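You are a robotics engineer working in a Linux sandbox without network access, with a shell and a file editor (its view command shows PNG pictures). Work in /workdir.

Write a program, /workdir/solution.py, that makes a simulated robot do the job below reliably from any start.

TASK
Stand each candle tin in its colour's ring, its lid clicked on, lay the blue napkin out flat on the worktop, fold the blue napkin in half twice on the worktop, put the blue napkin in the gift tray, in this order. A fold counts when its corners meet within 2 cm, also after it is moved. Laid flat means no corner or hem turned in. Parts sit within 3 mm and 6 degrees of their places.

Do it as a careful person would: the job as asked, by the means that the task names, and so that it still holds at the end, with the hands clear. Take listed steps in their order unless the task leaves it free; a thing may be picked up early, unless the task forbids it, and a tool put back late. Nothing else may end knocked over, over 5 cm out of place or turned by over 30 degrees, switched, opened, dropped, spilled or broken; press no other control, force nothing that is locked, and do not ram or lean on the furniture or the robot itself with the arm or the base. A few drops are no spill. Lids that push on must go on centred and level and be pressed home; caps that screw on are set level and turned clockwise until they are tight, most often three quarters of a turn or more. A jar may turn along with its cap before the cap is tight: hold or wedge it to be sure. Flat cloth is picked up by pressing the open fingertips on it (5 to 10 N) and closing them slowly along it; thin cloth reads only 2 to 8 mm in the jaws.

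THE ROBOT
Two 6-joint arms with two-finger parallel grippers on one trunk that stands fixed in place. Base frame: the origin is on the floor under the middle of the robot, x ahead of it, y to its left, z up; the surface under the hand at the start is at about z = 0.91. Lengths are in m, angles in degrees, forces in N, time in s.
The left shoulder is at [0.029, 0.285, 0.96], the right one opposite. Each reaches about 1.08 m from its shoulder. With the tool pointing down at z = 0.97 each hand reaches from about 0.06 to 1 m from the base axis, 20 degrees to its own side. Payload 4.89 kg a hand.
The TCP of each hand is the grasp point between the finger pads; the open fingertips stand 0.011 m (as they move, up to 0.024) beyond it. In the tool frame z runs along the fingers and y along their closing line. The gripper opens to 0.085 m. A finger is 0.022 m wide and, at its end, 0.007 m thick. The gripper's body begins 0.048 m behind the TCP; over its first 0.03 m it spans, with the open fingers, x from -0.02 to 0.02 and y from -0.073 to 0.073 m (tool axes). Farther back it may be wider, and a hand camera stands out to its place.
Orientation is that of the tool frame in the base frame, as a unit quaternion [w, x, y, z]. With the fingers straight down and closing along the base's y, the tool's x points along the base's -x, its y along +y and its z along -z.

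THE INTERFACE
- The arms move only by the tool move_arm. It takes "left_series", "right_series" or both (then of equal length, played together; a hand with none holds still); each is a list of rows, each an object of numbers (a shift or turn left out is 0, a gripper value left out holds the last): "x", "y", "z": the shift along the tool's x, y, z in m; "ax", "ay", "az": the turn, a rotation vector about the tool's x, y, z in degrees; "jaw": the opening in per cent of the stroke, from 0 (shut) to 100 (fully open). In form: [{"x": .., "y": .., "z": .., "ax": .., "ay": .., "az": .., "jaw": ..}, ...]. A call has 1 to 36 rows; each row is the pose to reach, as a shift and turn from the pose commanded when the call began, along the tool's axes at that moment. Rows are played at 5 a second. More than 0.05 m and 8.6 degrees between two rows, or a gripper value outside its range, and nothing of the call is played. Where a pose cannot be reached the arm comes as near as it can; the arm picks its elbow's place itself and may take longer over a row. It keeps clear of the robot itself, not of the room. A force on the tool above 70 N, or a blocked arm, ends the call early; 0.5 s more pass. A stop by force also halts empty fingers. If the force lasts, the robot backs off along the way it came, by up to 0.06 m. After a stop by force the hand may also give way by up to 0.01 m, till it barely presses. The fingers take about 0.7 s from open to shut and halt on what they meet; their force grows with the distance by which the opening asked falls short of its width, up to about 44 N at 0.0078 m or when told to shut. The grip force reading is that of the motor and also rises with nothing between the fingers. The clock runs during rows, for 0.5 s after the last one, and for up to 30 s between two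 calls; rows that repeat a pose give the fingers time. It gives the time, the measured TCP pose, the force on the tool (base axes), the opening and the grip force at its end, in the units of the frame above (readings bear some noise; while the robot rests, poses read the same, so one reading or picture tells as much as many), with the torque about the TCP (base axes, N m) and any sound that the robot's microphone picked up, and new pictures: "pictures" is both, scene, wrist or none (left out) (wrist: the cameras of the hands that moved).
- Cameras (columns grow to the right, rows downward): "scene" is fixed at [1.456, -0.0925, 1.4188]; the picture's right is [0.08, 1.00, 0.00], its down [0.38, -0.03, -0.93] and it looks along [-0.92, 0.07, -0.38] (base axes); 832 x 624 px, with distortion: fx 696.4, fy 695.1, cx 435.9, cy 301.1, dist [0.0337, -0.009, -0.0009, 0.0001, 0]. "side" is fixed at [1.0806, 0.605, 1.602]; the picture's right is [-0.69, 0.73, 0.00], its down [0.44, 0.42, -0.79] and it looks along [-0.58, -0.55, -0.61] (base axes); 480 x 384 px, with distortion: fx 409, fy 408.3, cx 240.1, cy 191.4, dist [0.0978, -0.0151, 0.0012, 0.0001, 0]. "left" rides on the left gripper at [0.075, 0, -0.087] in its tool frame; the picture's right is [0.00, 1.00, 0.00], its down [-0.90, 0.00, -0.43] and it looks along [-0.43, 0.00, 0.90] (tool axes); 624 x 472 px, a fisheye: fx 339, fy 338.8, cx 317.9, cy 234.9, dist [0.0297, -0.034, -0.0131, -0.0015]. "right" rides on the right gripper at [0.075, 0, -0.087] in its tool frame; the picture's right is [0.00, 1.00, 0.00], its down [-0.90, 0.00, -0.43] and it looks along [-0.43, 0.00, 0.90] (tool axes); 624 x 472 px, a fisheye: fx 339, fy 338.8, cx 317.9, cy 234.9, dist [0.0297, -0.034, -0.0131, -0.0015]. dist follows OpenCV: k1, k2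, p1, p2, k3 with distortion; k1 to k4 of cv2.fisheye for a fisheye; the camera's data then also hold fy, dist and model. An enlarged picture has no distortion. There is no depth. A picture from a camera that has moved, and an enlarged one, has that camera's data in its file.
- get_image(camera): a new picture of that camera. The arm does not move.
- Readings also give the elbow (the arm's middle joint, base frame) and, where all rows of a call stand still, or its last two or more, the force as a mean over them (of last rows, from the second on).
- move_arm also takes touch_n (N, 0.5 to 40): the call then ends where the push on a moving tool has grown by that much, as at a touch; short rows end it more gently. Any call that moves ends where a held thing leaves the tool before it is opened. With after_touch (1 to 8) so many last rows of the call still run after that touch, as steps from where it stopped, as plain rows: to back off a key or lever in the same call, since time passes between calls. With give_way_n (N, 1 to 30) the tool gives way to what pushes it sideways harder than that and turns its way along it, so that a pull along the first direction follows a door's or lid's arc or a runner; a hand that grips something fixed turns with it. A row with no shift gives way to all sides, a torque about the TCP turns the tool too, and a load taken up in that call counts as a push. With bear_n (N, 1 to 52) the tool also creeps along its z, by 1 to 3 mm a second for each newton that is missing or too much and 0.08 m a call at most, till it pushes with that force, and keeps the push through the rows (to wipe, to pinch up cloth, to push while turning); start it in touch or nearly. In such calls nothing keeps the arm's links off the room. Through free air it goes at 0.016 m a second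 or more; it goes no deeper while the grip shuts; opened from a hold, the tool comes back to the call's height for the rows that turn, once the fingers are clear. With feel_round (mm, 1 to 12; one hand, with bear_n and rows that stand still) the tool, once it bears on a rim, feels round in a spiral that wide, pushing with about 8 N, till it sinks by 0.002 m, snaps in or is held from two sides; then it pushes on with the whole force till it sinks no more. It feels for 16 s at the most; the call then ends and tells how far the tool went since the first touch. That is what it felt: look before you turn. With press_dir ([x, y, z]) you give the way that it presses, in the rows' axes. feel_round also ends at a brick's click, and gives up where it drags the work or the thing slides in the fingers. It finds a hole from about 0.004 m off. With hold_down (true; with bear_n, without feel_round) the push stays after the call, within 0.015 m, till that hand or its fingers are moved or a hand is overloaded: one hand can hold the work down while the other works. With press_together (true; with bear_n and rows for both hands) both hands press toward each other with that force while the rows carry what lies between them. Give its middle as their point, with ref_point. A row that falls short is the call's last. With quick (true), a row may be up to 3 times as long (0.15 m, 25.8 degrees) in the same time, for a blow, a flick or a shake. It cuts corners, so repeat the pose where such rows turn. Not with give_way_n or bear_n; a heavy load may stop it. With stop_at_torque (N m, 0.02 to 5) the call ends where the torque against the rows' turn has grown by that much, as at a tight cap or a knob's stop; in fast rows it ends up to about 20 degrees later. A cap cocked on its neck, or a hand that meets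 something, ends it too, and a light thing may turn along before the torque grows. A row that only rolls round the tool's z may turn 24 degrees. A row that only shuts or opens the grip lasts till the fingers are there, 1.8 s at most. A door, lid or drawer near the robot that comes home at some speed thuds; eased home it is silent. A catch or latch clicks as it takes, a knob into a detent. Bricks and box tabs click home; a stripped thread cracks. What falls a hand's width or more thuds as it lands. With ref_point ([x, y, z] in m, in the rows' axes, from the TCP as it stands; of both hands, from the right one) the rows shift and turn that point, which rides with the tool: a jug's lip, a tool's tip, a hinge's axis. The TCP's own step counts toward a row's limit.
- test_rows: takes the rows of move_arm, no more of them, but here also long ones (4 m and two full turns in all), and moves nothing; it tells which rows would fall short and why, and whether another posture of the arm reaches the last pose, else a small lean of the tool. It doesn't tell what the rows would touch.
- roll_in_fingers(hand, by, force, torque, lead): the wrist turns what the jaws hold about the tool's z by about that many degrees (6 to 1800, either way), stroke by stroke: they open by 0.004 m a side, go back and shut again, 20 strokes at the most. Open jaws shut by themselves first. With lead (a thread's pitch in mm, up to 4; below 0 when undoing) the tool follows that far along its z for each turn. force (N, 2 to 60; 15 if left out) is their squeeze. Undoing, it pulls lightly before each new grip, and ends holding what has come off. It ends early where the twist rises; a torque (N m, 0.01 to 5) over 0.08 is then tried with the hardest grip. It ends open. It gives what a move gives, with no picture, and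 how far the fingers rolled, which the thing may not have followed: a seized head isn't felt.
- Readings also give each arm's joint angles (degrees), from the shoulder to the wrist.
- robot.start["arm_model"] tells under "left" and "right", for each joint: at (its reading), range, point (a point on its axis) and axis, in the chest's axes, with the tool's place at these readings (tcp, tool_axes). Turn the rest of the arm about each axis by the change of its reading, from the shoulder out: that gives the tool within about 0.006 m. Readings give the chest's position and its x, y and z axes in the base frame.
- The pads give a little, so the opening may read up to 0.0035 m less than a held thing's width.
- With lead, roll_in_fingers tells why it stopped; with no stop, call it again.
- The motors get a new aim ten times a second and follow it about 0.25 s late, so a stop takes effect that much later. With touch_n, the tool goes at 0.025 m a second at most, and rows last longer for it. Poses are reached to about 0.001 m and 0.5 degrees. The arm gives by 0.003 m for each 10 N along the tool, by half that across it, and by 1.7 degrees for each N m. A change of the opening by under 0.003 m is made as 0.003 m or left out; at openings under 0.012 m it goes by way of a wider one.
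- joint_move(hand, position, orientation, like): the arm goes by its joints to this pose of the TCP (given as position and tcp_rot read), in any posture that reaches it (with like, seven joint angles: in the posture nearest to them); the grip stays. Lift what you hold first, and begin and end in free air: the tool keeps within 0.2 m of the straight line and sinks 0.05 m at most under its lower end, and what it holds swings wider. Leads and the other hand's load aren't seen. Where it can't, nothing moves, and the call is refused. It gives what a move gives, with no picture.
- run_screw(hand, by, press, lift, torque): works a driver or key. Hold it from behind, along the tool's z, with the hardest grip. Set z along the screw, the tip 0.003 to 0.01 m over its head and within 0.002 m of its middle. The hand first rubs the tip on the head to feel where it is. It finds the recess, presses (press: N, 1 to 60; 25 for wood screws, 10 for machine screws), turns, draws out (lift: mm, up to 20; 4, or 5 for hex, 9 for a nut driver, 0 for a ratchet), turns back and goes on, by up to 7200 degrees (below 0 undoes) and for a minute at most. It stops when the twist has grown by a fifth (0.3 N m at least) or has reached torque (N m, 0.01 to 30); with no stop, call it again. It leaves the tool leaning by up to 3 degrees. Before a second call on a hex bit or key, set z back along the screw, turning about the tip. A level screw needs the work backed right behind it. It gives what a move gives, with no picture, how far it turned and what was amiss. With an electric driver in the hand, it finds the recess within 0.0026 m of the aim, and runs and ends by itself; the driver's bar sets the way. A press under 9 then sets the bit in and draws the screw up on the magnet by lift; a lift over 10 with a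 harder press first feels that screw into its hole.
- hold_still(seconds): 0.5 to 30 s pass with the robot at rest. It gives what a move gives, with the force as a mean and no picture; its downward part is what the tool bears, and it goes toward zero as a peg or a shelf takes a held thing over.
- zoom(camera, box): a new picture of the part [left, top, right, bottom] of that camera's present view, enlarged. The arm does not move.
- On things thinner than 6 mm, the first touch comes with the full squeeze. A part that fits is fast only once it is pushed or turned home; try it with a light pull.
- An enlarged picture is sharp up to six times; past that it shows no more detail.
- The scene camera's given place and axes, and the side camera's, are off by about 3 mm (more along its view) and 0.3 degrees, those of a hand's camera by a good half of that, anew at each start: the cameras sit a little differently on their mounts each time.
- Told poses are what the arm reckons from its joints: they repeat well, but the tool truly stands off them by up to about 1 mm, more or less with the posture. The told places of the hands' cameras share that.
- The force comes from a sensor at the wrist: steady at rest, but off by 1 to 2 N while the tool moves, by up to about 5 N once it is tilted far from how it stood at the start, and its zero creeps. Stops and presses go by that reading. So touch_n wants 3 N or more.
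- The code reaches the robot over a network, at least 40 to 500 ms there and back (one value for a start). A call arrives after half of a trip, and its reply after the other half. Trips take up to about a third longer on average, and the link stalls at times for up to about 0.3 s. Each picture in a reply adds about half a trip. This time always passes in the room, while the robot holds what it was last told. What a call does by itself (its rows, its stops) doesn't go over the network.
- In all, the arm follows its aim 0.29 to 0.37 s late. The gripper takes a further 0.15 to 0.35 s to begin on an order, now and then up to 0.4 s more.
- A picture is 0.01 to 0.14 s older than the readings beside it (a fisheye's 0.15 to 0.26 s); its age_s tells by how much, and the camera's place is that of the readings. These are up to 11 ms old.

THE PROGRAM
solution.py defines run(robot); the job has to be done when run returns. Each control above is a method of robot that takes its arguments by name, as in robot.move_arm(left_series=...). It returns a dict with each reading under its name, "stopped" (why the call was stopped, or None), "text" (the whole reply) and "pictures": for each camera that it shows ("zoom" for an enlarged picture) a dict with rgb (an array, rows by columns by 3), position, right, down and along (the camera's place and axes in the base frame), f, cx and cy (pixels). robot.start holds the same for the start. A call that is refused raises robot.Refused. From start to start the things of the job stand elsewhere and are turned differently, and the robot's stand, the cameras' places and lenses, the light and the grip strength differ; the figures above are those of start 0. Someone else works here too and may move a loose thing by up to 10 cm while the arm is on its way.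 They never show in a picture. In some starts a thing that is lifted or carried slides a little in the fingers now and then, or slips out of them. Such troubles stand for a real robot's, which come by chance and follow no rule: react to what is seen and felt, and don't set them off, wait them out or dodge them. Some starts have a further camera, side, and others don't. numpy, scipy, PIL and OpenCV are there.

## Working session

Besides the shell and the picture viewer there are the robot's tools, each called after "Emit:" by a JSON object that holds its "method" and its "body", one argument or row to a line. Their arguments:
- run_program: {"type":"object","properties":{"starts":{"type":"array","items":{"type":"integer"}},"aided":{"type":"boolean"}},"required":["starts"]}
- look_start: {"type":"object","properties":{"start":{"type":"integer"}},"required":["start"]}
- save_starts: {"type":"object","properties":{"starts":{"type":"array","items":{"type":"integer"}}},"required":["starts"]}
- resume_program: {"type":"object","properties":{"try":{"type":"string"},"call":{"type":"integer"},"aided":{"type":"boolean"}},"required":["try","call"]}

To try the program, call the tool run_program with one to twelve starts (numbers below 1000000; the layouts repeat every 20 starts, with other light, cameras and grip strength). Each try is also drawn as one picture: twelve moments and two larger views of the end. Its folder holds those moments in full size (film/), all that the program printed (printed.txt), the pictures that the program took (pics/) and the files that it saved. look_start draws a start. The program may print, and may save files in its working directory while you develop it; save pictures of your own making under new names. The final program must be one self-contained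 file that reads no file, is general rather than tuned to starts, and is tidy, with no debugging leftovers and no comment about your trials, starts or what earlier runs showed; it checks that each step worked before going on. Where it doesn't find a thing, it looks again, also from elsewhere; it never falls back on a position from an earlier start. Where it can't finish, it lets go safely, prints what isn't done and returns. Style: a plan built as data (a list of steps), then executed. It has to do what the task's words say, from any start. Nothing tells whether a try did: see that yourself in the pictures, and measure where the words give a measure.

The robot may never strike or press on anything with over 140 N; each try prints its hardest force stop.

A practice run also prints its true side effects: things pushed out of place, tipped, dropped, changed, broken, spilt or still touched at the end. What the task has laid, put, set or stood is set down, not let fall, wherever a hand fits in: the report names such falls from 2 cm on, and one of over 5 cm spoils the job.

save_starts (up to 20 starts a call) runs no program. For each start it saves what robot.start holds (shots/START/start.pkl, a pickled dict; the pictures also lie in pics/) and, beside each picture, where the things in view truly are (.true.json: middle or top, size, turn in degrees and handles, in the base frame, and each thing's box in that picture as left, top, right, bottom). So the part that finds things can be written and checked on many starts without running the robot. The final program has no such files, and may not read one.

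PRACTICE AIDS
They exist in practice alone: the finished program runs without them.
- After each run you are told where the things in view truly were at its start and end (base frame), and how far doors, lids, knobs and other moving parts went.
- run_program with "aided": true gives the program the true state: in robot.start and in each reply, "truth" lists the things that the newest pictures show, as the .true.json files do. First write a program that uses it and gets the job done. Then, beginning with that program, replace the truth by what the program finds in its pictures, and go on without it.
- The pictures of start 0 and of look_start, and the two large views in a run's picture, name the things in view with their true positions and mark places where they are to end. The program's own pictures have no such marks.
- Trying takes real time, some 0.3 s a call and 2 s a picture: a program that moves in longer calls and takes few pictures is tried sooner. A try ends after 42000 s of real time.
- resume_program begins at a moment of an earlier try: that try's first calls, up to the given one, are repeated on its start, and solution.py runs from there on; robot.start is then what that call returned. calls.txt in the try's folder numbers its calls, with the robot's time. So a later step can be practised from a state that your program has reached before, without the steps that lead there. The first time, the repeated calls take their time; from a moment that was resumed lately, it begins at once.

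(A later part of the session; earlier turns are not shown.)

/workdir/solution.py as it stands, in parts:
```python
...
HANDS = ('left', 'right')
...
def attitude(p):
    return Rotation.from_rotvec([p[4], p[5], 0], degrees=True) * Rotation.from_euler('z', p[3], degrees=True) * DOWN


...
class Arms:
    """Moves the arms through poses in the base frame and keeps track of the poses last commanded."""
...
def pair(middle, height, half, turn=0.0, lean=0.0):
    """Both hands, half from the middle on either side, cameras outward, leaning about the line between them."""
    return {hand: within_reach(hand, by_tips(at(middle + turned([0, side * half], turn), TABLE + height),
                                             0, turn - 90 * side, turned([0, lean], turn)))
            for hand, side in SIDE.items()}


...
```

```bash
cd /workdir && for s in 112 114 116 118; do echo == $s; grep -v "fit q\|discs q" runs/011_start$s/log.txt | cut -c1-240; done
```

```text
== 112
26 done: the gift tray found
42 done: the right camera calibrated
47 CLOTH q9 ['lay_flat'] sides [184 138 120 153] bulge 64 area 0.236 turn 10 white 1 [[610, -7], [650, -187], [784, -156], [760, -38]]
47   TRUE [[732, -63, 911], [777, -111, 911], [655, -191, 911], [609, -11, 911]] open 0.29 top 0.97 d [ 66 134 146 149 186 196]
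47 hem {'left': (array([ 0.61802696, -0.02003582]), -106.78415091309937), 'right': (array([ 0.65305668, -0.17248931]), 139.3909186414803)}
61 held [(0.0019, 33.5, [0.5, 0.1, 0.1]), (0.0019, 33.7, [-0.2, 0.0, 0.3])]
66 held [(0.0019, 34.2, [0.3, 1.0, -0.1]), (0.0019, 33.6, [-1.3, 0.0, 0.5])]
70 held [(0.0019, 34.4, [0.4, 0.1, 0.6]), (0.0019, 34.0, [-1.2, 1.0, 0.8])]
70 half 0.11966053709305328
75 held [(0.0019, 34.1, [0.9, 0.2, -0.3]), (0.0019, 33.9, [0.3, -0.2, 0.5])]
81 CLOTH q10 ['lay_flat'] sides [269 254 274 259] bulge 12 area 0.832 turn 0 white 3 [[498, 100], [504, -169], [758, -160], [757, 114]]
81   TRUE [[763, 124, 911], [762, -162, 911], [502, -170, 876], [507, 116, 876]] open 0.89 top 0.917 d [259 262 286 286 379 395]
96 CLOTH q11 ['lay_flat'] sides [282 287 276 289] bulge 7 area 0.963 turn -0 white 3 [[531, 116], [529, -166], [816, -162], [820, 114]]
96   TRUE [[825, 125, 911], [821, -164, 911], [527, -168, 911], [529, 123, 911]] open 0.99 top 0.92 d [289 291 294 296 409 418]
96 done: the napkin laid out flat
109 held [(0.0019, 34.1, [0.7, 0.2, -0.5]), (0.0019, 34.0, [0.1, 0.3, 0.1])]
112 held [(0.0019, 33.6, [0.0, -2.0, -0.3]), (0.0019, 33.5, [0.2, 2.1, 0.0])]
112 half 0.1330647804779903
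117 held [(0.0019, 34.5, [1.9, 0.5, -0.3]), (0.0019, 33.4, [-2.2, 0.0, 1.0])]
121   SHORT left [ 0.508 -0.15   0.941  0.    40.    -0.   ] [0.001 0.034 0.014 0.122 0.133 0.043] [ 1.9 -1.1  1.5]
121   SHORT right [ 7.74e-01 -1.50e-01  9.41e-01  1.80e+02  4.00e+01 -0.00e+00] [ 1.000e-03  5.200e-02  2.400e-02 -8.520e-01 -3.850e-01 -1.113e+00] [-2.1 -0.6  0.9]
121 trouble with "the napkin folded once": the arm did not get there
141 CLOTH q12 ['fold_once'] sides [ 72 278  83 253] bulge 11 area 0.246 turn 10 white 0 [[501, -13], [492, -84], [768, -51], [750, 30]]
141   TRUE [[491, -33, 871], [748, 7, 911], [759, 2, 911], [492, -41, 876]] open 0.29 top 0.923 d [  9  12 263 263 273 273]
141 trouble with "the napkin folded once": it is out of shape
146 CLOTH q13 ['lay_flat'] sides [ 72 278  83 253] bulge 11 area 0.246 turn 10 white 0 [[501, -13], [492, -84], [768, -51], [750, 30]]
146   TRUE [[491, -33, 871], [748, 7, 911], [759, 2, 911], [492, -41, 876]] open 0.29 top 0.923 d [  9  12 263 263 273 273]
146 hem {'left': (array([ 0.75433462, -0.04286293]), -163.54477971290623), 'right': (array([ 0.50399618, -0.07420979]), -19.1197769724819)}
166 held [(0.0077, 7.6, [-1.8, -0.2, 0.4]), (0.0016, 33.8, [1.7, 0.4, -0.2])]
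170   TEXT ['left', 'right'] {} stopped in row 11 (left hand): the held thing left the tool; the commanded pose is now the measured one
170 trouble with "the napkin laid out flat": stopped in row 11 (left hand): the held thing left the tool
189 CLOTH q14 ['lay_flat'] sides [105 112 140 149] bulge 38 area 0.223 turn 32 white 2 [[588, -65], [651, -149], [753, -103], [704, 28]]
189   TRUE [[629, -137, 911], [680, 14, 911], [693, 25, 912], [688, -46, 920]] open 0.26 top 0.966 d [ 17  61  72 109 159 174]
189 hem {'left': (array([ 0.74117769, -0.00854648]), -103.75810539780935), 'right': (array([ 0.65357302, -0.13346635]), 41.90450303406228)}
208 held [(0.0067, 4.2, [0.3, 0.1, 0.3]), (0.0019, 33.9, [0.3, 0.1, 0.6])]
213 held [(0.0019, 33.0, [0.0, 1.1, -0.4]), (0.0019, 33.2, [-1.6, 0.4, 1.2])]
217 held [(0.0019, 32.7, [0.5, -1.5, -0.4]), (0.0019, 33.6, [-1.7, 2.7, 1.0])]
217 half 0.12415017870958636
222 held [(0.0019, 33.1, [-0.1, -1.5, 0.0]), (0.0019, 34.2, [0.5, 1.8, 1.0])]
236 trouble with "the napkin laid out flat": the napkin is not to be seen
240 NOT DONE: the napkin laid out flat
240 NOT DONE: the napkin folded once
240 NOT DONE: the napkin folded twice
240 NOT DONE: the napkin put in the tray
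240 cal {'left': array([ 0.00341124,  0.00031932, -0.00411847]), 'right': array([-3.34198814e-03,  9.35111734e-05,  1.65127071e-03])} edge 0.5099999999999999 tray [0.654 0.436] 0.0 real 1374
240 {'w': 0.034, 'lean': 40}
== 114
25 done: the gift tray found
40 done: the right camera calibrated
44 CLOTH q9 ['lay_flat'] sides [135 181 113 174] bulge 44 area 0.276 turn -18 white 3 [[506, 2], [490, -132], [666, -173], [669, -60]]
44   TRUE [[616, -60, 911], [661, -152, 911], [542, -168, 911], [510, 10, 911]] open 0.3 top 0.971 d [102 120 127 131 181 221]
44 hem {'left': (array([ 0.51201549, -0.01247259]), -113.48687272070225), 'right': (array([ 0.54530169, -0.16060865]), 143.35231243237436)}
57 held [(0.0021, 31.8, [-0.7, -0.7, 0.4]), (0.0027, 32.0, [0.5, 1.1, -0.3])]
62 held [(0.0021, 31.5, [-0.4, 0.0, 0.2]), (0.0027, 31.6, [0.1, 0.6, 0.0])]
65 held [(0.0021, 32.2, [-1.5, -0.3, -0.4]), (0.0027, 32.0, [-0.7, 1.2, 0.5])]
65 half 0.12228140881013418
70 held [(0.0021, 32.0, [0.0, 0.0, 0.3]), (0.0027, 32.2, [1.1, 0.1, 0.8])]
76 CLOTH q10 ['lay_flat'] sides [277 190 277 247] bulge 18 area 0.750 turn -6 white 3 [[461, 51], [456, -226], [645, -247], [706, 23]]
76   TRUE [[711, 32, 911], [652, -231, 911], [456, -220, 843], [457, 58, 873]] open 0.8 top 0.927 d [208 258 270 280 351 365]
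91 CLOTH q11 ['lay_flat'] sides [282 281 269 285] bulge 16 area 0.934 turn 7 white 3 [[479, 2], [519, -277], [796, -230], [762, 37]]
91   TRUE [[768, 45, 911], [796, -236, 911], [519, -278, 917], [477, 8, 911]] open 0.95 top 0.925 d [280 282 289 293 402 408]
91 trouble with "the napkin laid out flat": it does not lie flat yet
96 CLOTH q12 ['lay_flat'] sides [282 280 269 286] bulge 17 area 0.933 turn 7 white 3 [[479, 1], [520, -278], [796, -231], [763, 36]]
96   TRUE [[768, 45, 911], [796, -236, 911], [519, -278, 917], [477, 8, 911]] open 0.95 top 0.925 d [280 282 289 293 402 408]
96 hem {'left': (array([0.75278919, 0.02422053]), -88.29647845097104), 'right': (array([ 0.77718999, -0.22899333]), 82.598221457037)}
113 held [(0.0021, 32.0, [-0.9, -0.3, 0.3]), (0.0017, 31.8, [0.6, 0.6, -0.4])]
117 held [(0.0021, 31.4, [-0.2, -0.3, 0.2]), (0.0017, 31.8, [-0.7, 0.9, 0.8])]
118 held [(0.0021, 31.5, [-0.8, -1.4, 0.3]), (0.0017, 32.2, [-0.1, 2.5, 1.0])]
118 half 0.1302422994260366
123 held [(0.0021, 31.5, [0.1, -0.7, 0.5]), (0.0017, 31.5, [0.8, 1.0, -0.2])]
129 CLOTH q13 ['lay_flat'] sides [283 231 281 246] bulge 13 area 0.831 turn -3 white 3 [[461, 52], [460, -231], [691, -242], [707, 39]]
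129   TRUE [[444, 61, 872], [435, -222, 865], [695, -244, 911], [707, 44, 921]] open 0.87 top 0.922 d [265 268 283 288 385 397]
143 CLOTH q14 ['lay_flat'] sides [284 285 283 287] bulge 4 area 0.974 turn 0 white 3 [[479, 39], [484, -245], [769, -241], [766, 42]]
143   TRUE [[479, 47, 922], [484, -243, 923], [774, -245, 911], [767, 48, 920]] open 0.98 top 0.923 d [288 290 290 293 406 415]
143 done: the napkin laid out flat
155 held [(0.0, 26.0, [0.1, -0.6, 0.2]), (0.0017, 31.9, [0.7, 0.8, 0.4])]
155 trouble with "the napkin folded once": the fingers did not take the cloth
165 CLOTH q15 ['fold_once'] sides [282 268 281 275] bulge 6 area 0.924 turn -1 white 3 [[488, 41], [487, -241], [755, -244], [763, 37]]
165   TRUE [[487, 48, 921], [488, -241, 922], [762, -245, 911], [762, 43, 920]] open 0.94 top 0.922 d [274 275 288 289 395 402]
165 trouble with "the napkin folded once": it is out of shape
169 CLOTH q16 ['lay_flat'] sides [282 269 279 276] bulge 5 area 0.923 turn -1 white 3 [[488, 41], [487, -241], [756, -243], [764, 36]]
169   TRUE [[487, 48, 921], [488, -241, 922], [762, -245, 911], [762, 43, 920]] open 0.94 top 0.922 d [274 275 288 289 395 402]
169 done: the napkin laid out flat
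169 NOT DONE: the napkin folded once
169 NOT DONE: the napkin folded twice
169 NOT DONE: the napkin put in the tray
169 cal {'left': array([ 0.00019331, -0.00159899,  0.00046574]), 'right': array([-7.34478552e-04, -1.49596125e-03,  9.41781110e-05])} edge 0.46 tray [0.604 0.386] 0.0 real 905
169 {'w': 0.026, 'lean': 40}
== 116
25 done: the gift tray found
39 done: the right camera calibrated
44 CLOTH q9 ['lay_flat'] sides [132 154 124 178] bulge 42 area 0.270 turn -38 white 3 [[570, 265], [518, 144], [642, 53], [711, 156]]
44   TRUE [[676, 171, 911], [670, 97, 911], [554, 78, 910], [576, 273, 911]] open 0.3 top 0.972 d [ 74 118 143 153 196 200]
44 hem {'left': (array([0.5731226, 0.2494501]), -136.65039449093547), 'right': (array([0.55681875, 0.08474003]), 116.35633864919846)}
61 held [(0.0019, 29.7, [0.1, 0.1, 0.1]), (0.0019, 11.6, [-0.7, 0.9, 0.4])]
65 held [(0.0019, 29.8, [0.2, -0.1, -1.5]), (0.0019, 12.0, [-0.9, 1.3, 0.1])]
69 held [(0.0019, 30.3, [0.3, -1.9, -1.1]), (0.0019, 11.9, [-1.6, 2.8, 0.4])]
69 half 0.12560008851295107
74 held [(0.0019, 30.1, [0.8, 0.1, -0.2]), (0.0019, 12.2, [-0.1, 0.9, 0.2])]
79 CLOTH q10 ['lay_flat'] sides [277 243 277 252] bulge 6 area 0.809 turn -2 white 3 [[459, 246], [452, -31], [695, -39], [711, 238]]
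79   TRUE [[714, 248, 911], [698, -37, 915], [452, -36, 869], [455, 254, 876]] open 0.85 top 0.919 d [250 261 285 290 381 389]
93 CLOTH q11 ['lay_flat'] sides [284 289 278 289] bulge 6 area 0.968 turn -0 white 3 [[482, 243], [478, -41], [767, -37], [771, 241]]
93   TRUE [[774, 251, 911], [771, -38, 913], [476, -43, 911], [480, 250, 912]] open 0.97 top 0.919 d [289 293 294 295 409 419]
93 done: the napkin laid out flat
110 held [(0.0019, 32.5, [0.2, 0.0, -0.3]), (0.0019, 30.5, [-0.3, 0.4, 0.3])]
113 held [(0.0019, 32.9, [0.2, -1.8, -0.3]), (0.0019, 30.8, [0.0, 2.7, 0.2])]
113 half 0.13420691863741563
118 held [(0.0019, 32.7, [0.1, 0.2, -0.5]), (0.0019, 31.3, [-0.1, 0.3, 0.3])]
120   SHORT left [   0.728    0.242    0.941 -180.     -40.      -0.   ] [-0.    -0.103  0.072  0.588 14.459 -0.362] [-0.8 -1.   0.2]
120   SHORT right [  0.46    0.242   0.941   0.    -32.297  -4.655] [-0.    -0.092  0.061 -0.118  4.53   4.336] [-0.2  2.2  1.2]
120 trouble with "the napkin folded once": the arm did not get there
136 CLOTH q12 ['fold_once'] sides [ 87 254  82 257] bulge 13 area 0.242 turn -3 white 2 [[453, 155], [445, 68], [698, 52], [709, 133]]
136   TRUE [[705, 49, 911], [435, 64, 891], [438, 74, 878], [710, 65, 911]] open 0.29 top 0.94 d [ 17  17 270 271 274 276]
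136 trouble with "the napkin folded once": it is out of shape
140 CLOTH q13 ['lay_flat'] sides [ 90 253  82 255] bulge 12 area 0.242 turn -3 white 2 [[455, 156], [445, 67], [698, 52], [709, 133]]
140   TRUE [[705, 49, 911], [435, 64, 891], [438, 74, 878], [710, 65, 911]] open 0.29 top 0.94 d [ 17  17 270 271 274 276]
140 hem {'left': (array([0.46429423, 0.14331267]), -2.346334599461059), 'right': (array([0.6955781 , 0.12466537]), 171.46817268809784)}
160 held [(0.0, 23.7, [0.0, 0.1, -0.4]), (0.0019, 31.5, [-0.4, 1.6, 0.6])]
160 trouble with "the napkin laid out flat": the fingers did not take the cloth
172 CLOTH q14 ['lay_flat'] sides [ 88 251  74 247] bulge 11 area 0.241 turn -7 white 2 [[458, 164], [447, 77], [696, 43], [700, 117]]
172   TRUE [[702, 40, 912], [430, 72, 895], [436, 83, 878], [705, 52, 911]] open 0.29 top 0.933 d [ 12  21 272 273 274 276]
172 hem {'left': (array([0.46762753, 0.15169466]), -4.4771263304863), 'right': (array([0.68783384, 0.10728032]), 174.16048875983284)}
191 held [(0.0, 15.0, [0.0, -0.2, -0.4]), (0.0022, 25.9, [-1.4, 0.8, 0.6])]
191 trouble with "the napkin laid out flat": the fingers did not take the cloth
198 NOT DONE: the napkin laid out flat
198 NOT DONE: the napkin folded once
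198 NOT DONE: the napkin folded twice
198 NOT DONE: the napkin put in the tray
198 cal {'left': array([-0.00059661,  0.00187849, -0.00146522]), 'right': array([-0.00135943,  0.00040023, -0.00069575])} edge 0.462 tray [0.606 0.586] 0.0 real 1172
198 {'w': 0.034, 'lean': 40}
== 118
25 done: the gift tray found
42 done: the right camera calibrated
48 CLOTH q9 ['lay_flat'] sides [164 150 105 202] bulge 35 area 0.286 turn 2 white 1 [[476, 160], [559, 18], [700, 68], [678, 171]]
48   TRUE [[612, 160, 920], [683, 104, 911], [598, -3, 911], [475, 168, 911]] open 0.32 top 0.967 d [ 91 137 138 164 211 218]
48 hem {'left': (array([0.48884007, 0.15085919]), -79.37181998188363), 'right': (array([0.59016654, 0.01458923]), 158.17198786916498)}
63 held [(0.002, 38.0, [0.2, -0.1, -0.2]), (0.002, 37.4, [-0.5, -0.3, 0.5])]
68 held [(0.002, 37.1, [1.3, 0.2, 0.1]), (0.002, 37.9, [-0.6, -1.7, -0.1])]
72 held [(0.002, 37.8, [0.3, -2.7, -0.4]), (0.002, 38.2, [-1.5, 1.1, 0.5])]
72 half 0.1294742353120511
77 held [(0.002, 38.1, [0.0, -1.9, -0.2]), (0.002, 37.5, [-0.6, 1.1, 0.8])]
83 CLOTH q10 ['lay_flat'] sides [278 261 272 263] bulge 7 area 0.858 turn 0 white 3 [[400, 250], [400, -28], [661, -22], [663, 250]]
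83   TRUE [[668, 261, 911], [667, -22, 912], [402, -31, 881], [403, 262, 883]] open 0.9 top 0.918 d [266 267 283 293 389 396]
98 CLOTH q11 ['lay_flat'] sides [286 288 276 287] bulge 6 area 0.965 turn 3 white 3 [[417, 244], [431, -42], [718, -20], [704, 256]]
98   TRUE [[709, 265, 911], [723, -23, 911], [428, -42, 911], [416, 253, 911]] open 0.99 top 0.918 d [288 293 295 296 413 416]
98 done: the napkin laid out flat
110 held [(0.002, 37.1, [0.7, -0.3, -0.4]), (0.002, 38.0, [-0.6, 0.0, 0.1])]
114 held [(0.002, 38.5, [0.7, -1.5, 0.0]), (0.002, 37.8, [-0.3, 2.0, -0.2])]
114 half 0.13429828901715343
119 held [(0.002, 37.6, [0.0, -0.1, -0.1]), (0.002, 38.0, [-0.1, -0.8, 0.2])]
122   SHORT left [   0.678    0.242    0.941 -180.     -40.      -0.   ] [-0.    -0.101  0.068  0.706 13.653 -0.393] [ 1.5 -0.1  1.5]
122   SHORT right [  0.409   0.242   0.941   0.    -34.693  -2.798] [ 0.    -0.092  0.061 -0.     5.731  2.683] [0.1 0.  0.2]
122 trouble with "the napkin folded once": the arm did not get there
139 CLOTH q12 ['fold_once'] sides [ 74 240  83 249] bulge 8 area 0.227 turn -2 white 2 [[405, 139], [404, 65], [644, 51], [654, 133]]
139   TRUE [[654, 49, 911], [388, 62, 878], [400, 72, 868], [660, 67, 911]] open 0.28 top 0.928 d [ 19  19 259 264 268 274]
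139 trouble with "the napkin folded once": it is out of shape
144 CLOTH q13 ['lay_flat'] sides [ 66 249  83 249] bulge 9 area 0.227 turn -2 white 2 [[405, 139], [396, 74], [644, 51], [654, 133]]
144   TRUE [[654, 49, 911], [388, 62, 878], [400, 72, 868], [660, 67, 911]] open 0.28 top 0.928 d [ 19  19 259 264 268 274]
144 hem {'left': (array([0.41624502, 0.1282731 ]), 2.8947987732484393), 'right': (array([0.641787  , 0.12306805]), 173.27178041544948)}
164 held [(0.0, 30.9, [0.9, 0.0, -0.1]), (0.002, 11.4, [0.3, -0.1, 0.9])]
164 trouble with "the napkin laid out flat": the fingers did not take the cloth
178 CLOTH q14 ['lay_flat'] sides [ 66 245  82 247] bulge 7 area 0.221 turn -5 white 2 [[406, 142], [400, 76], [643, 46], [653, 127]]
178   TRUE [[653, 44, 911], [397, 67, 873], [400, 79, 868], [659, 61, 911]] open 0.27 top 0.927 d [ 13  18 259 260 263 265]
178 hem {'left': (array([0.41559034, 0.12959881]), 1.5901686467663438), 'right': (array([0.64001462, 0.11810221]), 174.09272606098824)}
198 held [(0.0, 30.5, [0.2, 0.3, 0.2]), (0.002, 37.5, [-0.2, -0.5, -0.1])]
198 trouble with "the napkin laid out flat": the fingers did not take the cloth
205 NOT DONE: the napkin laid out flat
205 NOT DONE: the napkin folded once
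205 NOT DONE: the napkin folded twice
205 NOT DONE: the napkin put in the tray
205 cal {'left': array([-0.00098855,  0.00067202,  0.00153524]), 'right': array([-0.00414413, -0.00040525,  0.00301632])} edge 0.411 tray [0.554 0.586] 0.0 real 1157
205 {'w': 0.034, 'lean': 40}
```

```bash
cd /workdir && cat seq.py && for s in 100 102 105 109 111 113 116 119; do echo == $s; grep -A1 "CLOTH.*fold_once" runs/010_start$s/log.txt | cut -c1-200; done; ls runs/010_start100 | tr '\n' ' '; cat src/e_bench.py
```

```text
import cv2,numpy as np,glob,sys,os,re
# seq.py RUN starts size regex [max] : one row per start of the dev pictures in order
run=sys.argv[1]; S=int(sys.argv[3]); M=int(sys.argv[5]) if len(sys.argv)>5 else 8; rows=[]
for s in sys.argv[2].split(','):
    d=glob.glob(f'/workdir/runs/{run}*_start{s}')[0]; fs=[f for f in glob.glob(d+'/[csw][0-9][0-9][0-9]_*.jpg') if re.search(sys.argv[4],os.path.basename(f))]
    fs.sort(key=lambda f:(os.path.basename(f)[1:4],os.path.basename(f)[0]!='c',os.path.basename(f)[5:])); r=[]
    for f in fs[:M]:
        im=cv2.resize(cv2.imread(f),(S,S),interpolation=cv2.INTER_AREA); cv2.putText(im,s+' '+os.path.basename(f)[1:-4],(3,12),0,.4,(0,0,255),1); r.append(im)
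    r+=[np.zeros((S,S,3),np.uint8)]*(M-len(r)); rows.append(np.hstack(r))
cv2.imwrite('/workdir/v/t.jpg',np.vstack(rows))
== 100
139 CLOTH q12 ['fold_once'] sides [137 275 142 272] bulge 10 area 0.467 turn -1 white 2 [[452, 186], [442, 49], [718, 44], [724, 186]]
139   TRUE [[726, 43, 911], [439, 43, 897], [446, 50, 884], [724, 49, 911]] open 0.47 top 0.923 d [  6  16 279 281 285 287]
--
264 CLOTH q19 ['fold_once'] sides [136 276 142 284] bulge 7 area 0.492 turn -1 white 0 [[446, 188], [448, 52], [724, 43], [730, 185]]
264   TRUE [[441, 50, 888], [726, 46, 911], [729, 41, 911], [442, 44, 889]] open 0.5 top 0.922 d [  6   6 285 286 288 289]
== 102
135 CLOTH q12 ['fold_once'] sides [138 278 140 271] bulge 4 area 0.474 turn 1 white 0 [[395, -29], [397, -167], [676, -163], [666, -23]]
135   TRUE [[389, -22, 886], [669, -20, 923], [671, -24, 913], [392, -32, 888]] open 0.49 top 0.923 d [ 11  11 279 280 282 283]
== 105
141 CLOTH q12 ['fold_once'] sides [136 270 139 267] bulge 11 area 0.455 turn 2 white 2 [[544, -32], [550, -168], [820, -163], [811, -24]]
141   TRUE [[535, -25, 878], [809, -17, 913], [816, -20, 913], [538, -36, 881]] open 0.48 top 0.922 d [  8  12 274 276 280 283]
== 109
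138 CLOTH q12 ['fold_once'] sides [138 275 140 272] bulge 9 area 0.465 turn -3 white 2 [[446, 136], [434, -1], [710, -14], [718, 126]]
138   TRUE [[721, -13, 913], [432, -5, 894], [436, 10, 882], [716, -8, 911]] open 0.48 top 0.924 d [  7  20 282 285 288 290]
== 111
182 CLOTH q13 ['fold_once'] sides [125 281 142 276] bulge 12 area 0.477 turn 0 white 2 [[342, -79], [348, -204], [629, -216], [618, -74]]
182   TRUE [[334, -75, 893], [620, -71, 919], [624, -78, 916], [337, -109, 894]] open 0.49 top 0.933 d [  9  34 287 287 290 291]
== 113
141 CLOTH q12 ['fold_once'] sides [140 288 142 276] bulge 7 area 0.493 turn 0 white 0 [[444, -24], [440, -164], [728, -167], [720, -25]]
141   TRUE [[434, -20, 897], [720, -21, 915], [729, -29, 911], [438, -26, 898]] open 0.51 top 0.922 d [  7  13 283 287 291 295]
--
317 CLOTH q21 ['fold_once'] sides [135 270 138 272] bulge 14 area 0.467 turn 2 white 2 [[442, -27], [454, -162], [724, -156], [714, -18]]
317   TRUE [[432, -21, 885], [719, -16, 911], [722, -22, 911], [448, -25, 883]] open 0.49 top 0.923 d [  7  17 273 275 288 291]
== 116
138 CLOTH q12 ['fold_once'] sides [144 279 137 299] bulge 9 area 0.491 turn 1 white 2 [[436, 237], [450, 94], [728, 101], [736, 238]]
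138   TRUE [[735, 98, 911], [448, 93, 910], [445, 100, 907], [738, 120, 911]] open 0.49 top 0.935 d [  8  22 287 290 291 294]
== 119
136 CLOTH q12 ['fold_once'] sides [138 277 142 271] bulge 4 area 0.477 turn 0 white 0 [[498, -74], [498, -212], [775, -211], [769, -69]]
136   TRUE [[489, -67, 887], [770, -67, 920], [776, -71, 912], [493, -77, 889]] open 0.48 top 0.923 d [ 11  11 279 283 284 288]
c009_lay_flat.jpg c010_lay_flat.jpg c011_lay_flat.jpg c012_fold_once.jpg c013_fold_again.jpg c014_fold_again.jpg c015_lay_flat.jpg c016_lay_flat.jpg c017_lay_flat.jpg c018_lay_flat.jpg c019_fold_once.jpg calls.txt film film.png log.txt pics printed.txt q001.pkl q002.pkl q003.pkl q004.pkl q005.pkl q006.pkl q007.pkl q008.pkl q009.pkl q010.pkl q011.pkl q012.pkl q013.pkl q014.pkl q015.pkl q016.pkl q017.pkl q018.pkl q019.pkl s009_1hang.jpg s011_2hang.jpg s016_1hang.jpg s018_2hang.jpg solution.py w012_3open.jpg 
# ---------------------------------------------------------------- the bench

SAFE = 1.03  # TCP height at which empty fingers pass over everything in the work area


class Bench:
    """The robot, and what is known about the things on the worktop."""

    def __init__(self, robot):
        self.arms = Arms(robot)
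        self.eyes = Eyes(robot, self.arms)
        self.tray, self.tray_turn = None, 0.0
        self.middle = None  # of the free part of the worktop, across
        self.edge = None  # x of the worktop's front edge
        self.ring_colours = ()
        self.filled = [False] * len(SLOTS)
        self.discs = []
        self.napkin = np.zeros((0, 2))
        self.cloth = None
        self.hem_faces = (0, 0)  # the way that the napkin's loose hem was left, if known

    def slots(self):
        return self.tray + turned(SLOTS, self.tray_turn)

    def travel(self, hand, goal, **options):
        """Takes an empty hand to the goal over the top of things, the other hand out of its way."""
        other = HANDS[hand == 'left']
        ways = {hand: goal}
        if SIDE[other] * (self.arms.aim[other][1] - goal[1]) < 0.4:
            y = SIDE[other] * max(SIDE[other] * goal[1] + 0.42, 0.35)
            ways[other] = pose((0.5, np.clip(y, -0.7, 0.7), 1.15))
        rising = {h: within_reach(h, raised(self.arms.aim[h], SAFE)) for h in ways if self.arms.aim[h][2] < SAFE - 0.025}
        if rising:
            self.arms.go(rising)
        self.arms.go(ways, rest=1, **options)

    def look_down(self, hand, xy, height):
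        self.travel(hand, self.eyes.viewpoint(hand, xy, height), width=STROKE)
        return self.eyes.picture(hand)

    def survey_tray(self):
        """Finds the tray's rings, looking from further places if need be."""
        first = np.array([0.6, 0.45]) if self.tray is None else self.tray
        for offset in ((0, 0), (0, -0.2), (0.12, 0.15), (-0.12, 0)):
            pic = self.look_down('left', first + offset, 0.42)
            found = find_slots(pic, first + offset, 0.26, self.filled, self.tray_turn)
            if found:
                self.tray, self.tray_turn = found
                return pic
        raise Trouble('the gift tray is not to be seen')

    def survey_discs(self, wanted):
        """Finds the loose tins and lids, from one place after another till wanted(discs) picks one."""
        x, y = self.edge + 0.17, self.middle
        places = (('right', (x, y - 0.3)), ('left', (x, y + 0.2)), ('right', (x + 0.08, y - 0.1)),
                  ('right', (x, y - 0.5)), ('left', self.tray))
        self.discs = []
        for hand, xy in places:
            pic = self.look_down(hand, xy, 0.43)
            for disc in find_discs(pic, xy, (0.25, 0.36)):
                spot = disc.top(TIN)
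                in_place = any(full and apart(spot, slot) < 0.02 for full, slot in zip(self.filled, self.slots()))
                on_bench = self.edge < spot[0] < self.edge + 0.42 and y - 0.7 < spot[1] < self.tray[1] + 0.1
                empty_ring = any(apart(disc.top(LID), slot) < 0.008 for slot in self.slots())
                known = any(apart(spot, other.top(TIN)) < 0.035 for other in self.discs)
                if on_bench and not (in_place or empty_ring or known):
                    self.discs.append(disc)
            view = TopView(pic, (x, y), 0.3, TABLE + 0.015, 0.002)
            cloth = outline(view, blue(view))
            if cloth is not None and abs(cloth[:, 1].mean() - xy[1]) < 0.4:
                self.napkin = cloth[::3]
            disc = wanted(self.discs)
            if disc:
                return disc
        raise Trouble('it is not to be seen')

    def room(self, points):
        """Free distance on the worktop round each point, up to the nearest tin, lid, napkin or tray."""
        points = np.atleast_2d(points)[:, :2]
        local = np.abs(turned(points - self.tray, -self.tray_turn) - [0, -0.097])
        gaps = [np.linalg.norm(np.maximum(local - [TRAY_HALF, 0.176], 0), axis=1)]
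        gaps += [np.linalg.norm(points - disc.seen[:2], axis=1) - LID.radius for disc in self.discs]
        if len(self.napkin):
            hull = cv2.convexHull(self.napkin.astype(np.float32))
            gaps.append([-cv2.pointPolygonTest(hull, tuple(map(float, p)), True) for p in points])
        return np.min(gaps, axis=0)

    def measure(self, hand, guess, shape, **options):
        """Top of the round thing near the guess, or None if there is none."""
        top, _, clarity = fit_circle(self.eyes.close_up(hand, guess), guess, shape, **options)
        return top if clarity > 0.4 else None

    def calibrate(self, hand, top, shape, yaws):
        """Finds the error in the camera's stated place from two opposite views of one round thing."""
        seen, turns = [], []
        for yaw in yaws:
            self.travel(hand, self.eyes.over(hand, top[:2], SAFE, yaw))
            seen.append(self.measure(hand, top, shape, reach=0.014, depth=0.012))
            turns.append(attitude(self.arms.measured(hand)).as_matrix()[:2, :2])
            if seen[-1] is None:
                raise Trouble('the thing to calibrate on has gone')
        error = np.append(np.linalg.solve(turns[0] - turns[1], (seen[1] - seen[0])[:2]), np.mean(seen, 0)[2] - top[2])
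        if np.linalg.norm(error) > 0.012:
            raise Trouble('the two views disagree')
        self.eyes.error[hand] += error


def get_bearings(bench):
    """Finds the tray, the colours of its rings and the worktop's edge, and calibrates the left camera."""
    bench.survey_tray()
    bench.calibrate('left', at(bench.slots()[0], RING_TOP), RING, (-90, 90))
    pic = bench.look_down('left', bench.tray, 0.24)
    found = find_slots(pic, bench.tray, 0.09, bench.filled, bench.tray_turn)
    if not found:
        raise Trouble('the gift tray has moved')
    bench.tray, bench.tray_turn = found
    tops = [fit_circle(pic, at(xy, RING_TOP), RING, depth=0.002)[0] for xy in bench.slots()]
    bench.ring_colours = ring_colours(pic, [top[:2] for top in tops])
    bench.middle = bench.tray[1] - 0.47
    beyond = np.array([bench.tray[0] - TRAY_HALF, bench.middle + 0.05])
    bench.edge = find_edge(bench.look_down('left', beyond + [0.06, 0], 0.4), beyond)


def calibrate_right(bench):
    def turns(disc):
        return [bench.eyes.over('right', disc.top(TIN)[:2], SAFE, yaw) for yaw in (-90, 90)]

    def tin_within_reach(discs):
        return min((d for d in discs if colour_of(d.shade) != 'pale'), default=None,
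                   key=lambda d: max(span('right', p) for p in turns(d)))

    bench.calibrate('right', bench.survey_discs(tin_within_reach).top(TIN), TIN, (-90, 90))
```

```bash
cd /workdir && python3 - <<'E'
import cv2,numpy as np
fs=[('010',s,n) for s,n in ((100,12),(102,12),(105,12),(109,12),(111,13),(113,12),(116,12),(119,12))]
r=[]
for run,s,n in fs:
    im=cv2.imread(f'runs/{run}_start{s}/c{n:03d}_fold_once.jpg'); im=im[30:370,90:310]
    im=cv2.resize(im,None,fx=1.6,fy=1.6); cv2.putText(im,str(s),(3,14),0,.5,(0,0,255),1); r.append(im)
cv2.imwrite('v/t.jpg',np.vstack([np.hstack(r[:4]),np.hstack(r[4:])]))
E
cat src/c_find.py | sed -n 75,181p
```

```text
    """Mask of the napkin's blue in a top view, with the white stripes between filled in."""
    r, g, b = np.moveaxis(cv2.GaussianBlur(view.rgb, (0, 0), 0.001 / view.step), -1, 0)
    mask = (((b - r) / (b + r + 10) > 0.06) & (b > 1.02 * g) & (g > r) & view.seen).astype(np.uint8)
    return morphed(view, morphed(view, mask, cv2.MORPH_OPEN, 0.003), cv2.MORPH_CLOSE, 0.015)


def outline(view, mask):
    """Anticlockwise outline of the largest patch of the mask, or None if it is too small for the napkin."""
    contours, _ = cv2.findContours(mask, cv2.RETR_EXTERNAL, cv2.CHAIN_APPROX_NONE)
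    largest = max(contours, key=cv2.contourArea, default=None)
    if largest is None or cv2.contourArea(largest) * view.step ** 2 < 0.006:
        return None
    points = view.xy[largest[:, 0, 1], largest[:, 0, 0]]
    return points if cv2.contourArea(points.astype(np.float32), True) > 0 else points[::-1]


def stripe_field(view, mask):
    """For each pixel the way that the stripes run nearby, as a complex number with twice their angle."""
    tone = cv2.GaussianBlur(np.log((view.rgb[..., 0] + 10) / (view.rgb[..., 2] + 10)), (0, 0), 0.001 / view.step)
    gx, gy = np.gradient(tone)
    inside = cv2.distanceTransform(mask, cv2.DIST_L2, 3) * view.step > 0.004
    across = (gx + 1j * gy) ** 2 * inside
    sigma = 0.008 / view.step
    return -ndimage.gaussian_filter(across, sigma) / (ndimage.gaussian_filter(np.abs(across), sigma) + 1e-12)


# A corner of the napkin, with the ways along its hem and into the cloth.
Corner = namedtuple('Corner', 'xy along inward')


def find_hem(view, mask, facing):
    """The two ends of the longest stretch of the outline that the stripes run into.
    Of two such stretches, the one facing the given way is preferred."""
    points = outline(view, morphed(view, mask, cv2.MORPH_CLOSE, 0.06))
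    arc = np.append(0, np.cumsum(np.linalg.norm(np.diff(points, axis=0), axis=1)))
    steps = np.arange(0, arc[-1], 0.002)
    line = np.interp(steps, arc, points @ [1, 1j])
    n, field = len(line), stripe_field(view, mask)

    def chord(back, on):
        way = np.roll(line, -on) - np.roll(line, back)
        return way / np.abs(way)

    def plane(z):
        return np.stack([z.real, z.imag], -1)

    inward = 1j * chord(3, 3)
    stripes = view.value(field, plane(line + 0.008 * inward))
    crossing = np.append(0, np.cumsum(np.tile((stripes * inward.conj() ** 2).real, 3))) * 0.002
    bend = np.minimum(np.angle(chord(0, 15) / chord(15, 0)), 1.7)
    first, length = np.mgrid[n:2 * n, 35:min(150, int(0.42 * n))]
    last = first + length
    beside = crossing[first] - crossing[first - 15] + crossing[last + 15] - crossing[last]
    score = crossing[last] - crossing[first] - beside + 0.03 * (bend[first % n] + bend[last % n]) + 0.0007 * length
    score += 0.25 * (1j * (line[first % n] - line[last % n]) * complex(*facing).conjugate()).real
    corners = []
    for i, way in ((first.flat[score.argmax()] % n, 1), (last.flat[score.argmax()] % n, -1)):
        ahead, behind = chord(0, 12)[i], -chord(12, 0)[i]
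        middle = ahead * np.exp(0.5j * (np.angle(behind / ahead) % (2 * np.pi)))
        near = line[np.arange(i - 6, i + 7) % n]
        tip = near[np.argmin((near / middle).real)]
        corners.append(Corner(*map(plane, (tip, middle * 1j ** (-way / 2), middle * 1j ** (way / 2)))))
    return corners


class Cloth:
    """The napkin as seen from above. Its corners are in the order near left, near right, far right, far left."""

    def __init__(self, view, mask, points):
        self.view, self.mask, self.points = view, mask, points
        box = cv2.boxPoints(cv2.minAreaRect(points.astype(np.float32) * 1000)) / 1000
        self.centre = box.mean(0).astype(float)
        self.turn = (heading(box[1] - box[0]) + 45) % 90 - 45
        local = turned(points - self.centre, -self.turn)
        self.size = np.ptp(local, axis=0)
        signs = np.array([[-1, 1], [-1, -1], [1, -1], [1, 1]])
        self.corners = points[np.argmax(local @ signs.T, axis=0)]
        self.area = cv2.contourArea(points.astype(np.float32))
        quad = self.corners.astype(np.float32)
        self.bulge = max(abs(cv2.pointPolygonTest(quad, tuple(map(float, p)), True)) for p in points[::3])
        self.sides = np.linalg.norm(np.roll(self.corners, -1, axis=0) - self.corners, axis=1)

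    def band(self, side, inner, outer):
        """Median colour of a band outside the side that runs from this corner to the next."""
        a, b = self.corners[side], self.corners[(side + 1) % 4]
        out = turned(unit(b - a), -90)
        reach, along = (self.points - a) @ out, (self.points - a) @ unit(b - a) / apart(a, b)
        edge = self.points[(np.abs(reach) < 0.015) & (np.abs(along - 0.5) < 0.4)]
        spots = edge[:, None] + np.linspace(inner, outer, 3)[:, None] * out
        return np.array([np.median(self.view.value(self.view.rgb[..., k], spots)) for k in range(3)])

    def white_side(self):
        """Which side has the white stripe outside the blue."""
        stripes = stripe_field(self.view, self.mask)[self.mask > 0].mean() * np.exp(-2j * np.radians(self.turn))
        sides = (1, 3) if stripes.real > 0 else (0, 2)

        def whiteness(side):
            near, far = (np.log(self.band(side, *band) + 10) for band in ((0.0045, 0.0065), (0.011, 0.015)))
            return (near - far) @ [-1, 0, 1]
        # The near side has the floor behind it, so it is judged by the far side alone.
        return max(sides, key=lambda side: whiteness(side) if side else 0.09)

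    def true_corners(self):
        side, corners = self.white_side(), self.corners.copy()
        ends = [side, (side + 1) % 4]
        corners[ends] += STRIPE * turned(unit(corners[ends[1]] - corners[ends[0]]), -90)
        return corners
```

View /workdir/v/t.jpg

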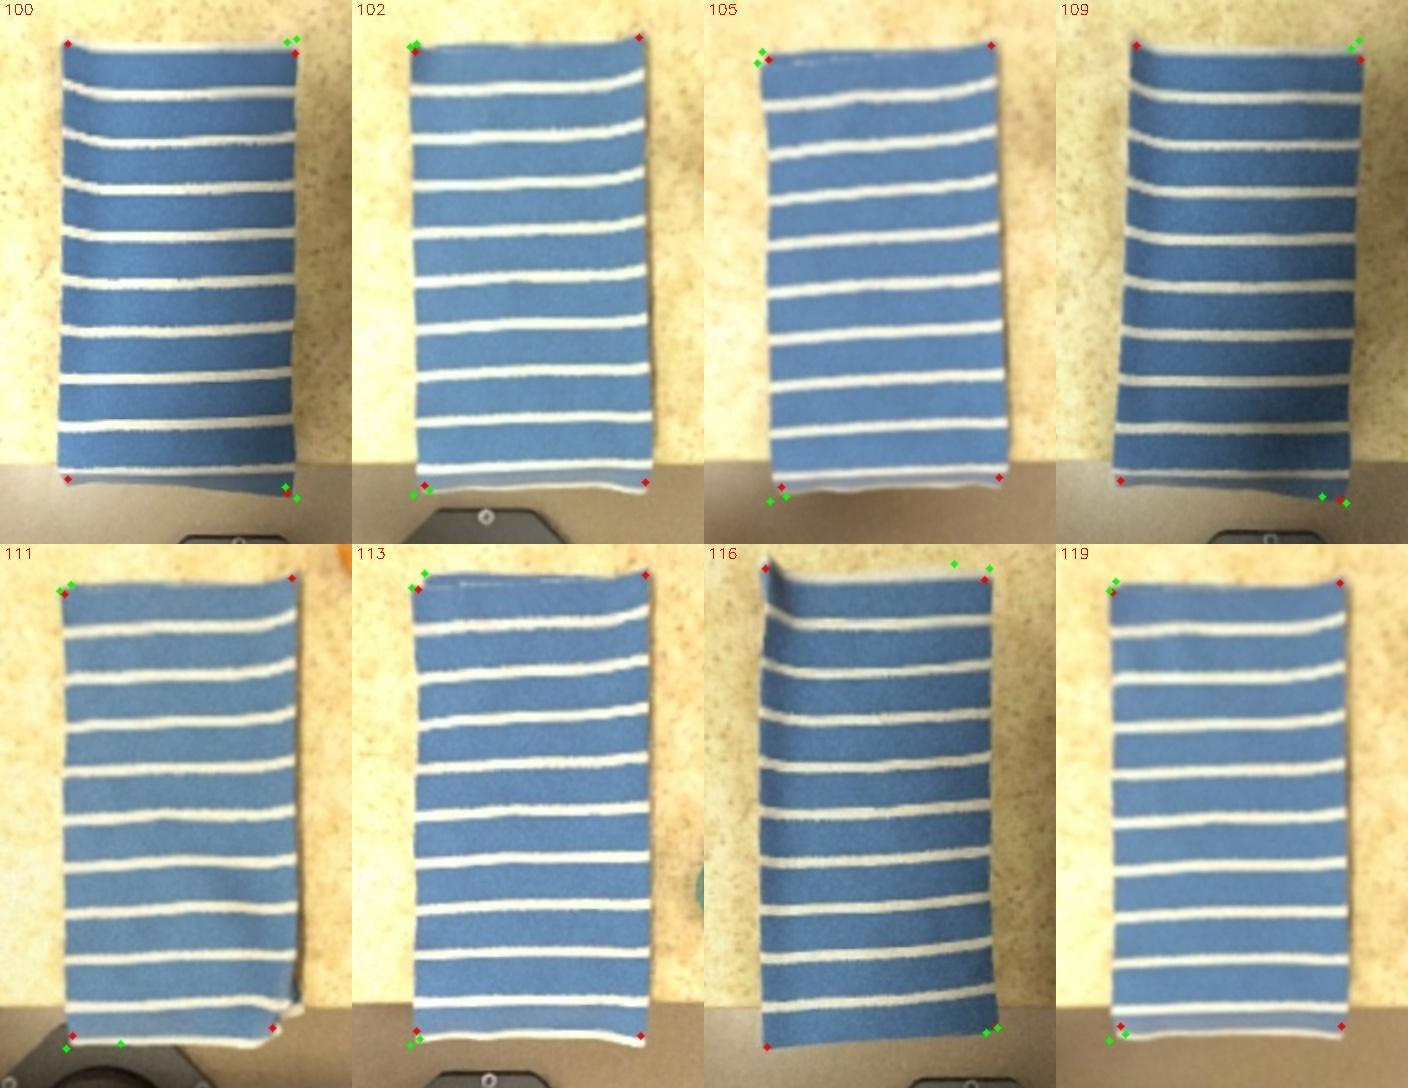

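```bash
cd /workdir
cat mk.sh dev/t_path.py; grep -n "def fold_once" -A32 runs/010_start100/solution.py | sed -n 12,34p
cat > dev/k1.py <<'E'

def rows_of(arms, hand, poses):
    back = attitude(arms.aim[hand]).inv()
    return [dict(zip(('x','y','z','ax','ay','az'), map(float,[*back.apply(p[:3]-arms.aim[hand][:3]), *(back*attitude(p)).as_rotvec(degrees=True)]))) for p in poses]
def run(robot):
    arms=Arms(robot); out=open('log.txt','w')
    for edge in (.36,.46,.56):
      for lean in (0,-30,30):
        for z in (.012,.17):
            st=[pair(np.array([edge+.13,0.]),.17,.133,t) for t in (0,-45,-90)]
            st+=[pair(np.array([edge+.13,y]),z,.133,-90,lean) for y in np.arange(-0.0,.36,.025)]
            r=robot.test_rows(**{h+'_series':rows_of(arms,h,[s[h] for s in st]) for h in HANDS})
            out.write(f'{edge} {lean} {z} '+r['text'][:700].replace('\n',' | ')+'\n')
E
cat src/[a-g]_*.py dev/k1.py > solution.py
```

```text
cat src/[a-g]_*.py src/z_run.py dev/hook.py $@ > solution.py && python -c "import solution"
import sys,os; sys.path.insert(0,'/workdir/dev'); from fake import *
exec(''.join(open(f'/workdir/src/{n}').read() for n in sorted(os.listdir('/workdir/src'))))
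LOG=SNAP=WRIST=lambda *a:None
class C:
    def __init__(s,c,a,b): s.corners=np.array(c)+np.array([[-a,b],[-a,-b],[a,-b],[a,b]])/2; s.turn=0; s.area=a*b; s.centre=np.array(c); s.view=s.mask=None
    def true_corners(s): return s.corners
V=dict(w=.03,lean=40); Bench.survey_tray=lambda s:None
lies_as=lambda *a:True
op=Arms._play; worst={}
def pl(s,paths,o):
    for h,p in paths.items():
        for q,_ in p: worst[stage]=max(worst.get(stage,(0,)),(round(float(span(h,q)),3),h,np.round(q,2).tolist()))
    return op(s,paths,o)
Arms._play=pl
for i in (0,4,5,8,11,18,19):
    T=[t for t in TR.things(i) if t['name']=='gift tray' and 'top' in t][0]['top']; r=Fake(i); b=Bench(r); b.tray=np.array([T[0],T[1]+.173]); b.edge=T[0]-.145; y=lane(b); sd=SIDE[outer_hand(b)]
    def look_at_napkin(bench,xy=None,height=.42):
        xy=np.array([b.edge+.16,y]) if xy is None else xy; bench.travel('left' if xy[1]>-.08 else 'right',bench.eyes.viewpoint('left' if xy[1]>-.08 else 'right',xy,height)); return C(xy,.1,.1)
    find_hem=lambda *a:[Corner(np.array([b.edge+.08,y+.1]),turned([0,-1],-30),turned([1,0],-30)),Corner(np.array([b.edge+.13,y-.09]),turned([0,1],50),turned([1,0],50))]
    worst={}
    stage='shake'; shake_out(b,look_at_napkin(b))
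    stage='slide'; look_at_napkin(b); slide_back(b,C([b.edge+.09,y],.285,.285))
    stage='f1'; look_at_napkin(b); b.cloth=C([b.edge+.16,y],.285,.285); fold_once(b)
    stage='f2'; b.cloth=C([b.edge+.129,y+.055*sd],.29,.145); fold_again(b)
    stage='put'; b.cloth=C([b.edge+.19,y+.055*sd],.1425,.1425); put_in_tray(b)
    print(i,round(r.st['t']),r.n,{k:v if v[0]>.812 else v[0] for k,v in worst.items()})
1010-    half = pull_taut(arms, lambda h: pair(middle, 0.165, h, turn), half + 0.008)
1011-    LOG('half', half)
1012-    x = bench.edge - OVERHANG + NAPKIN / 2
1013-    start, end = np.array([x, y - 0.075 * side]), -90 * side
1014-    go_through(arms, [pair(middle + (start - middle) * t, 0.165, half, turn + (end - turn) * t)
1015-                      for t in np.linspace(0, 1, 9)[1:]], rest=2)
1016-    check_held(arms, HANDS); SNAP('2hang', at(start, 1.0))
1017-    way = ((0.0, 0.137), (0.04, 0.115), (0.09, 0.078), (0.14, 0.027), (0.185, 0.006))
1018-    go_through(arms, [pair(start + [0, side * run], z, half, end) for run, z in way], step=0.02)
1019-    check_held(arms, HANDS)
1020-    arms.go({hand: shifted(arms.aim[hand], y=0.008 * side) for hand in HANDS}, width=0.02, rest=2)
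1021-    arms.go({hand: within_reach(hand, raised(arms.aim[hand], SAFE)) for hand in HANDS}, step=0.025)
1022-    arms.go(pair([bench.edge + 0.1, y], 0.17, 0.2, 0))
1023-    bench.cloth = look_at_napkin(bench, np.array([x, y + 0.055 * side]))
1024-    if not lies_as(bench.cloth, NAPKIN, NAPKIN / 2):
1025-        raise Rumpled('the corners do not meet')
1026-
1027-
1028-def fold_again(bench):
1029-    """Grips the overhanging end and turns it over onto the far end like a page."""
1030-    arms, hand = bench.arms, outer_hand(bench)
1031-    cloth = last_seen(bench, NAPKIN, NAPKIN / 2)
```

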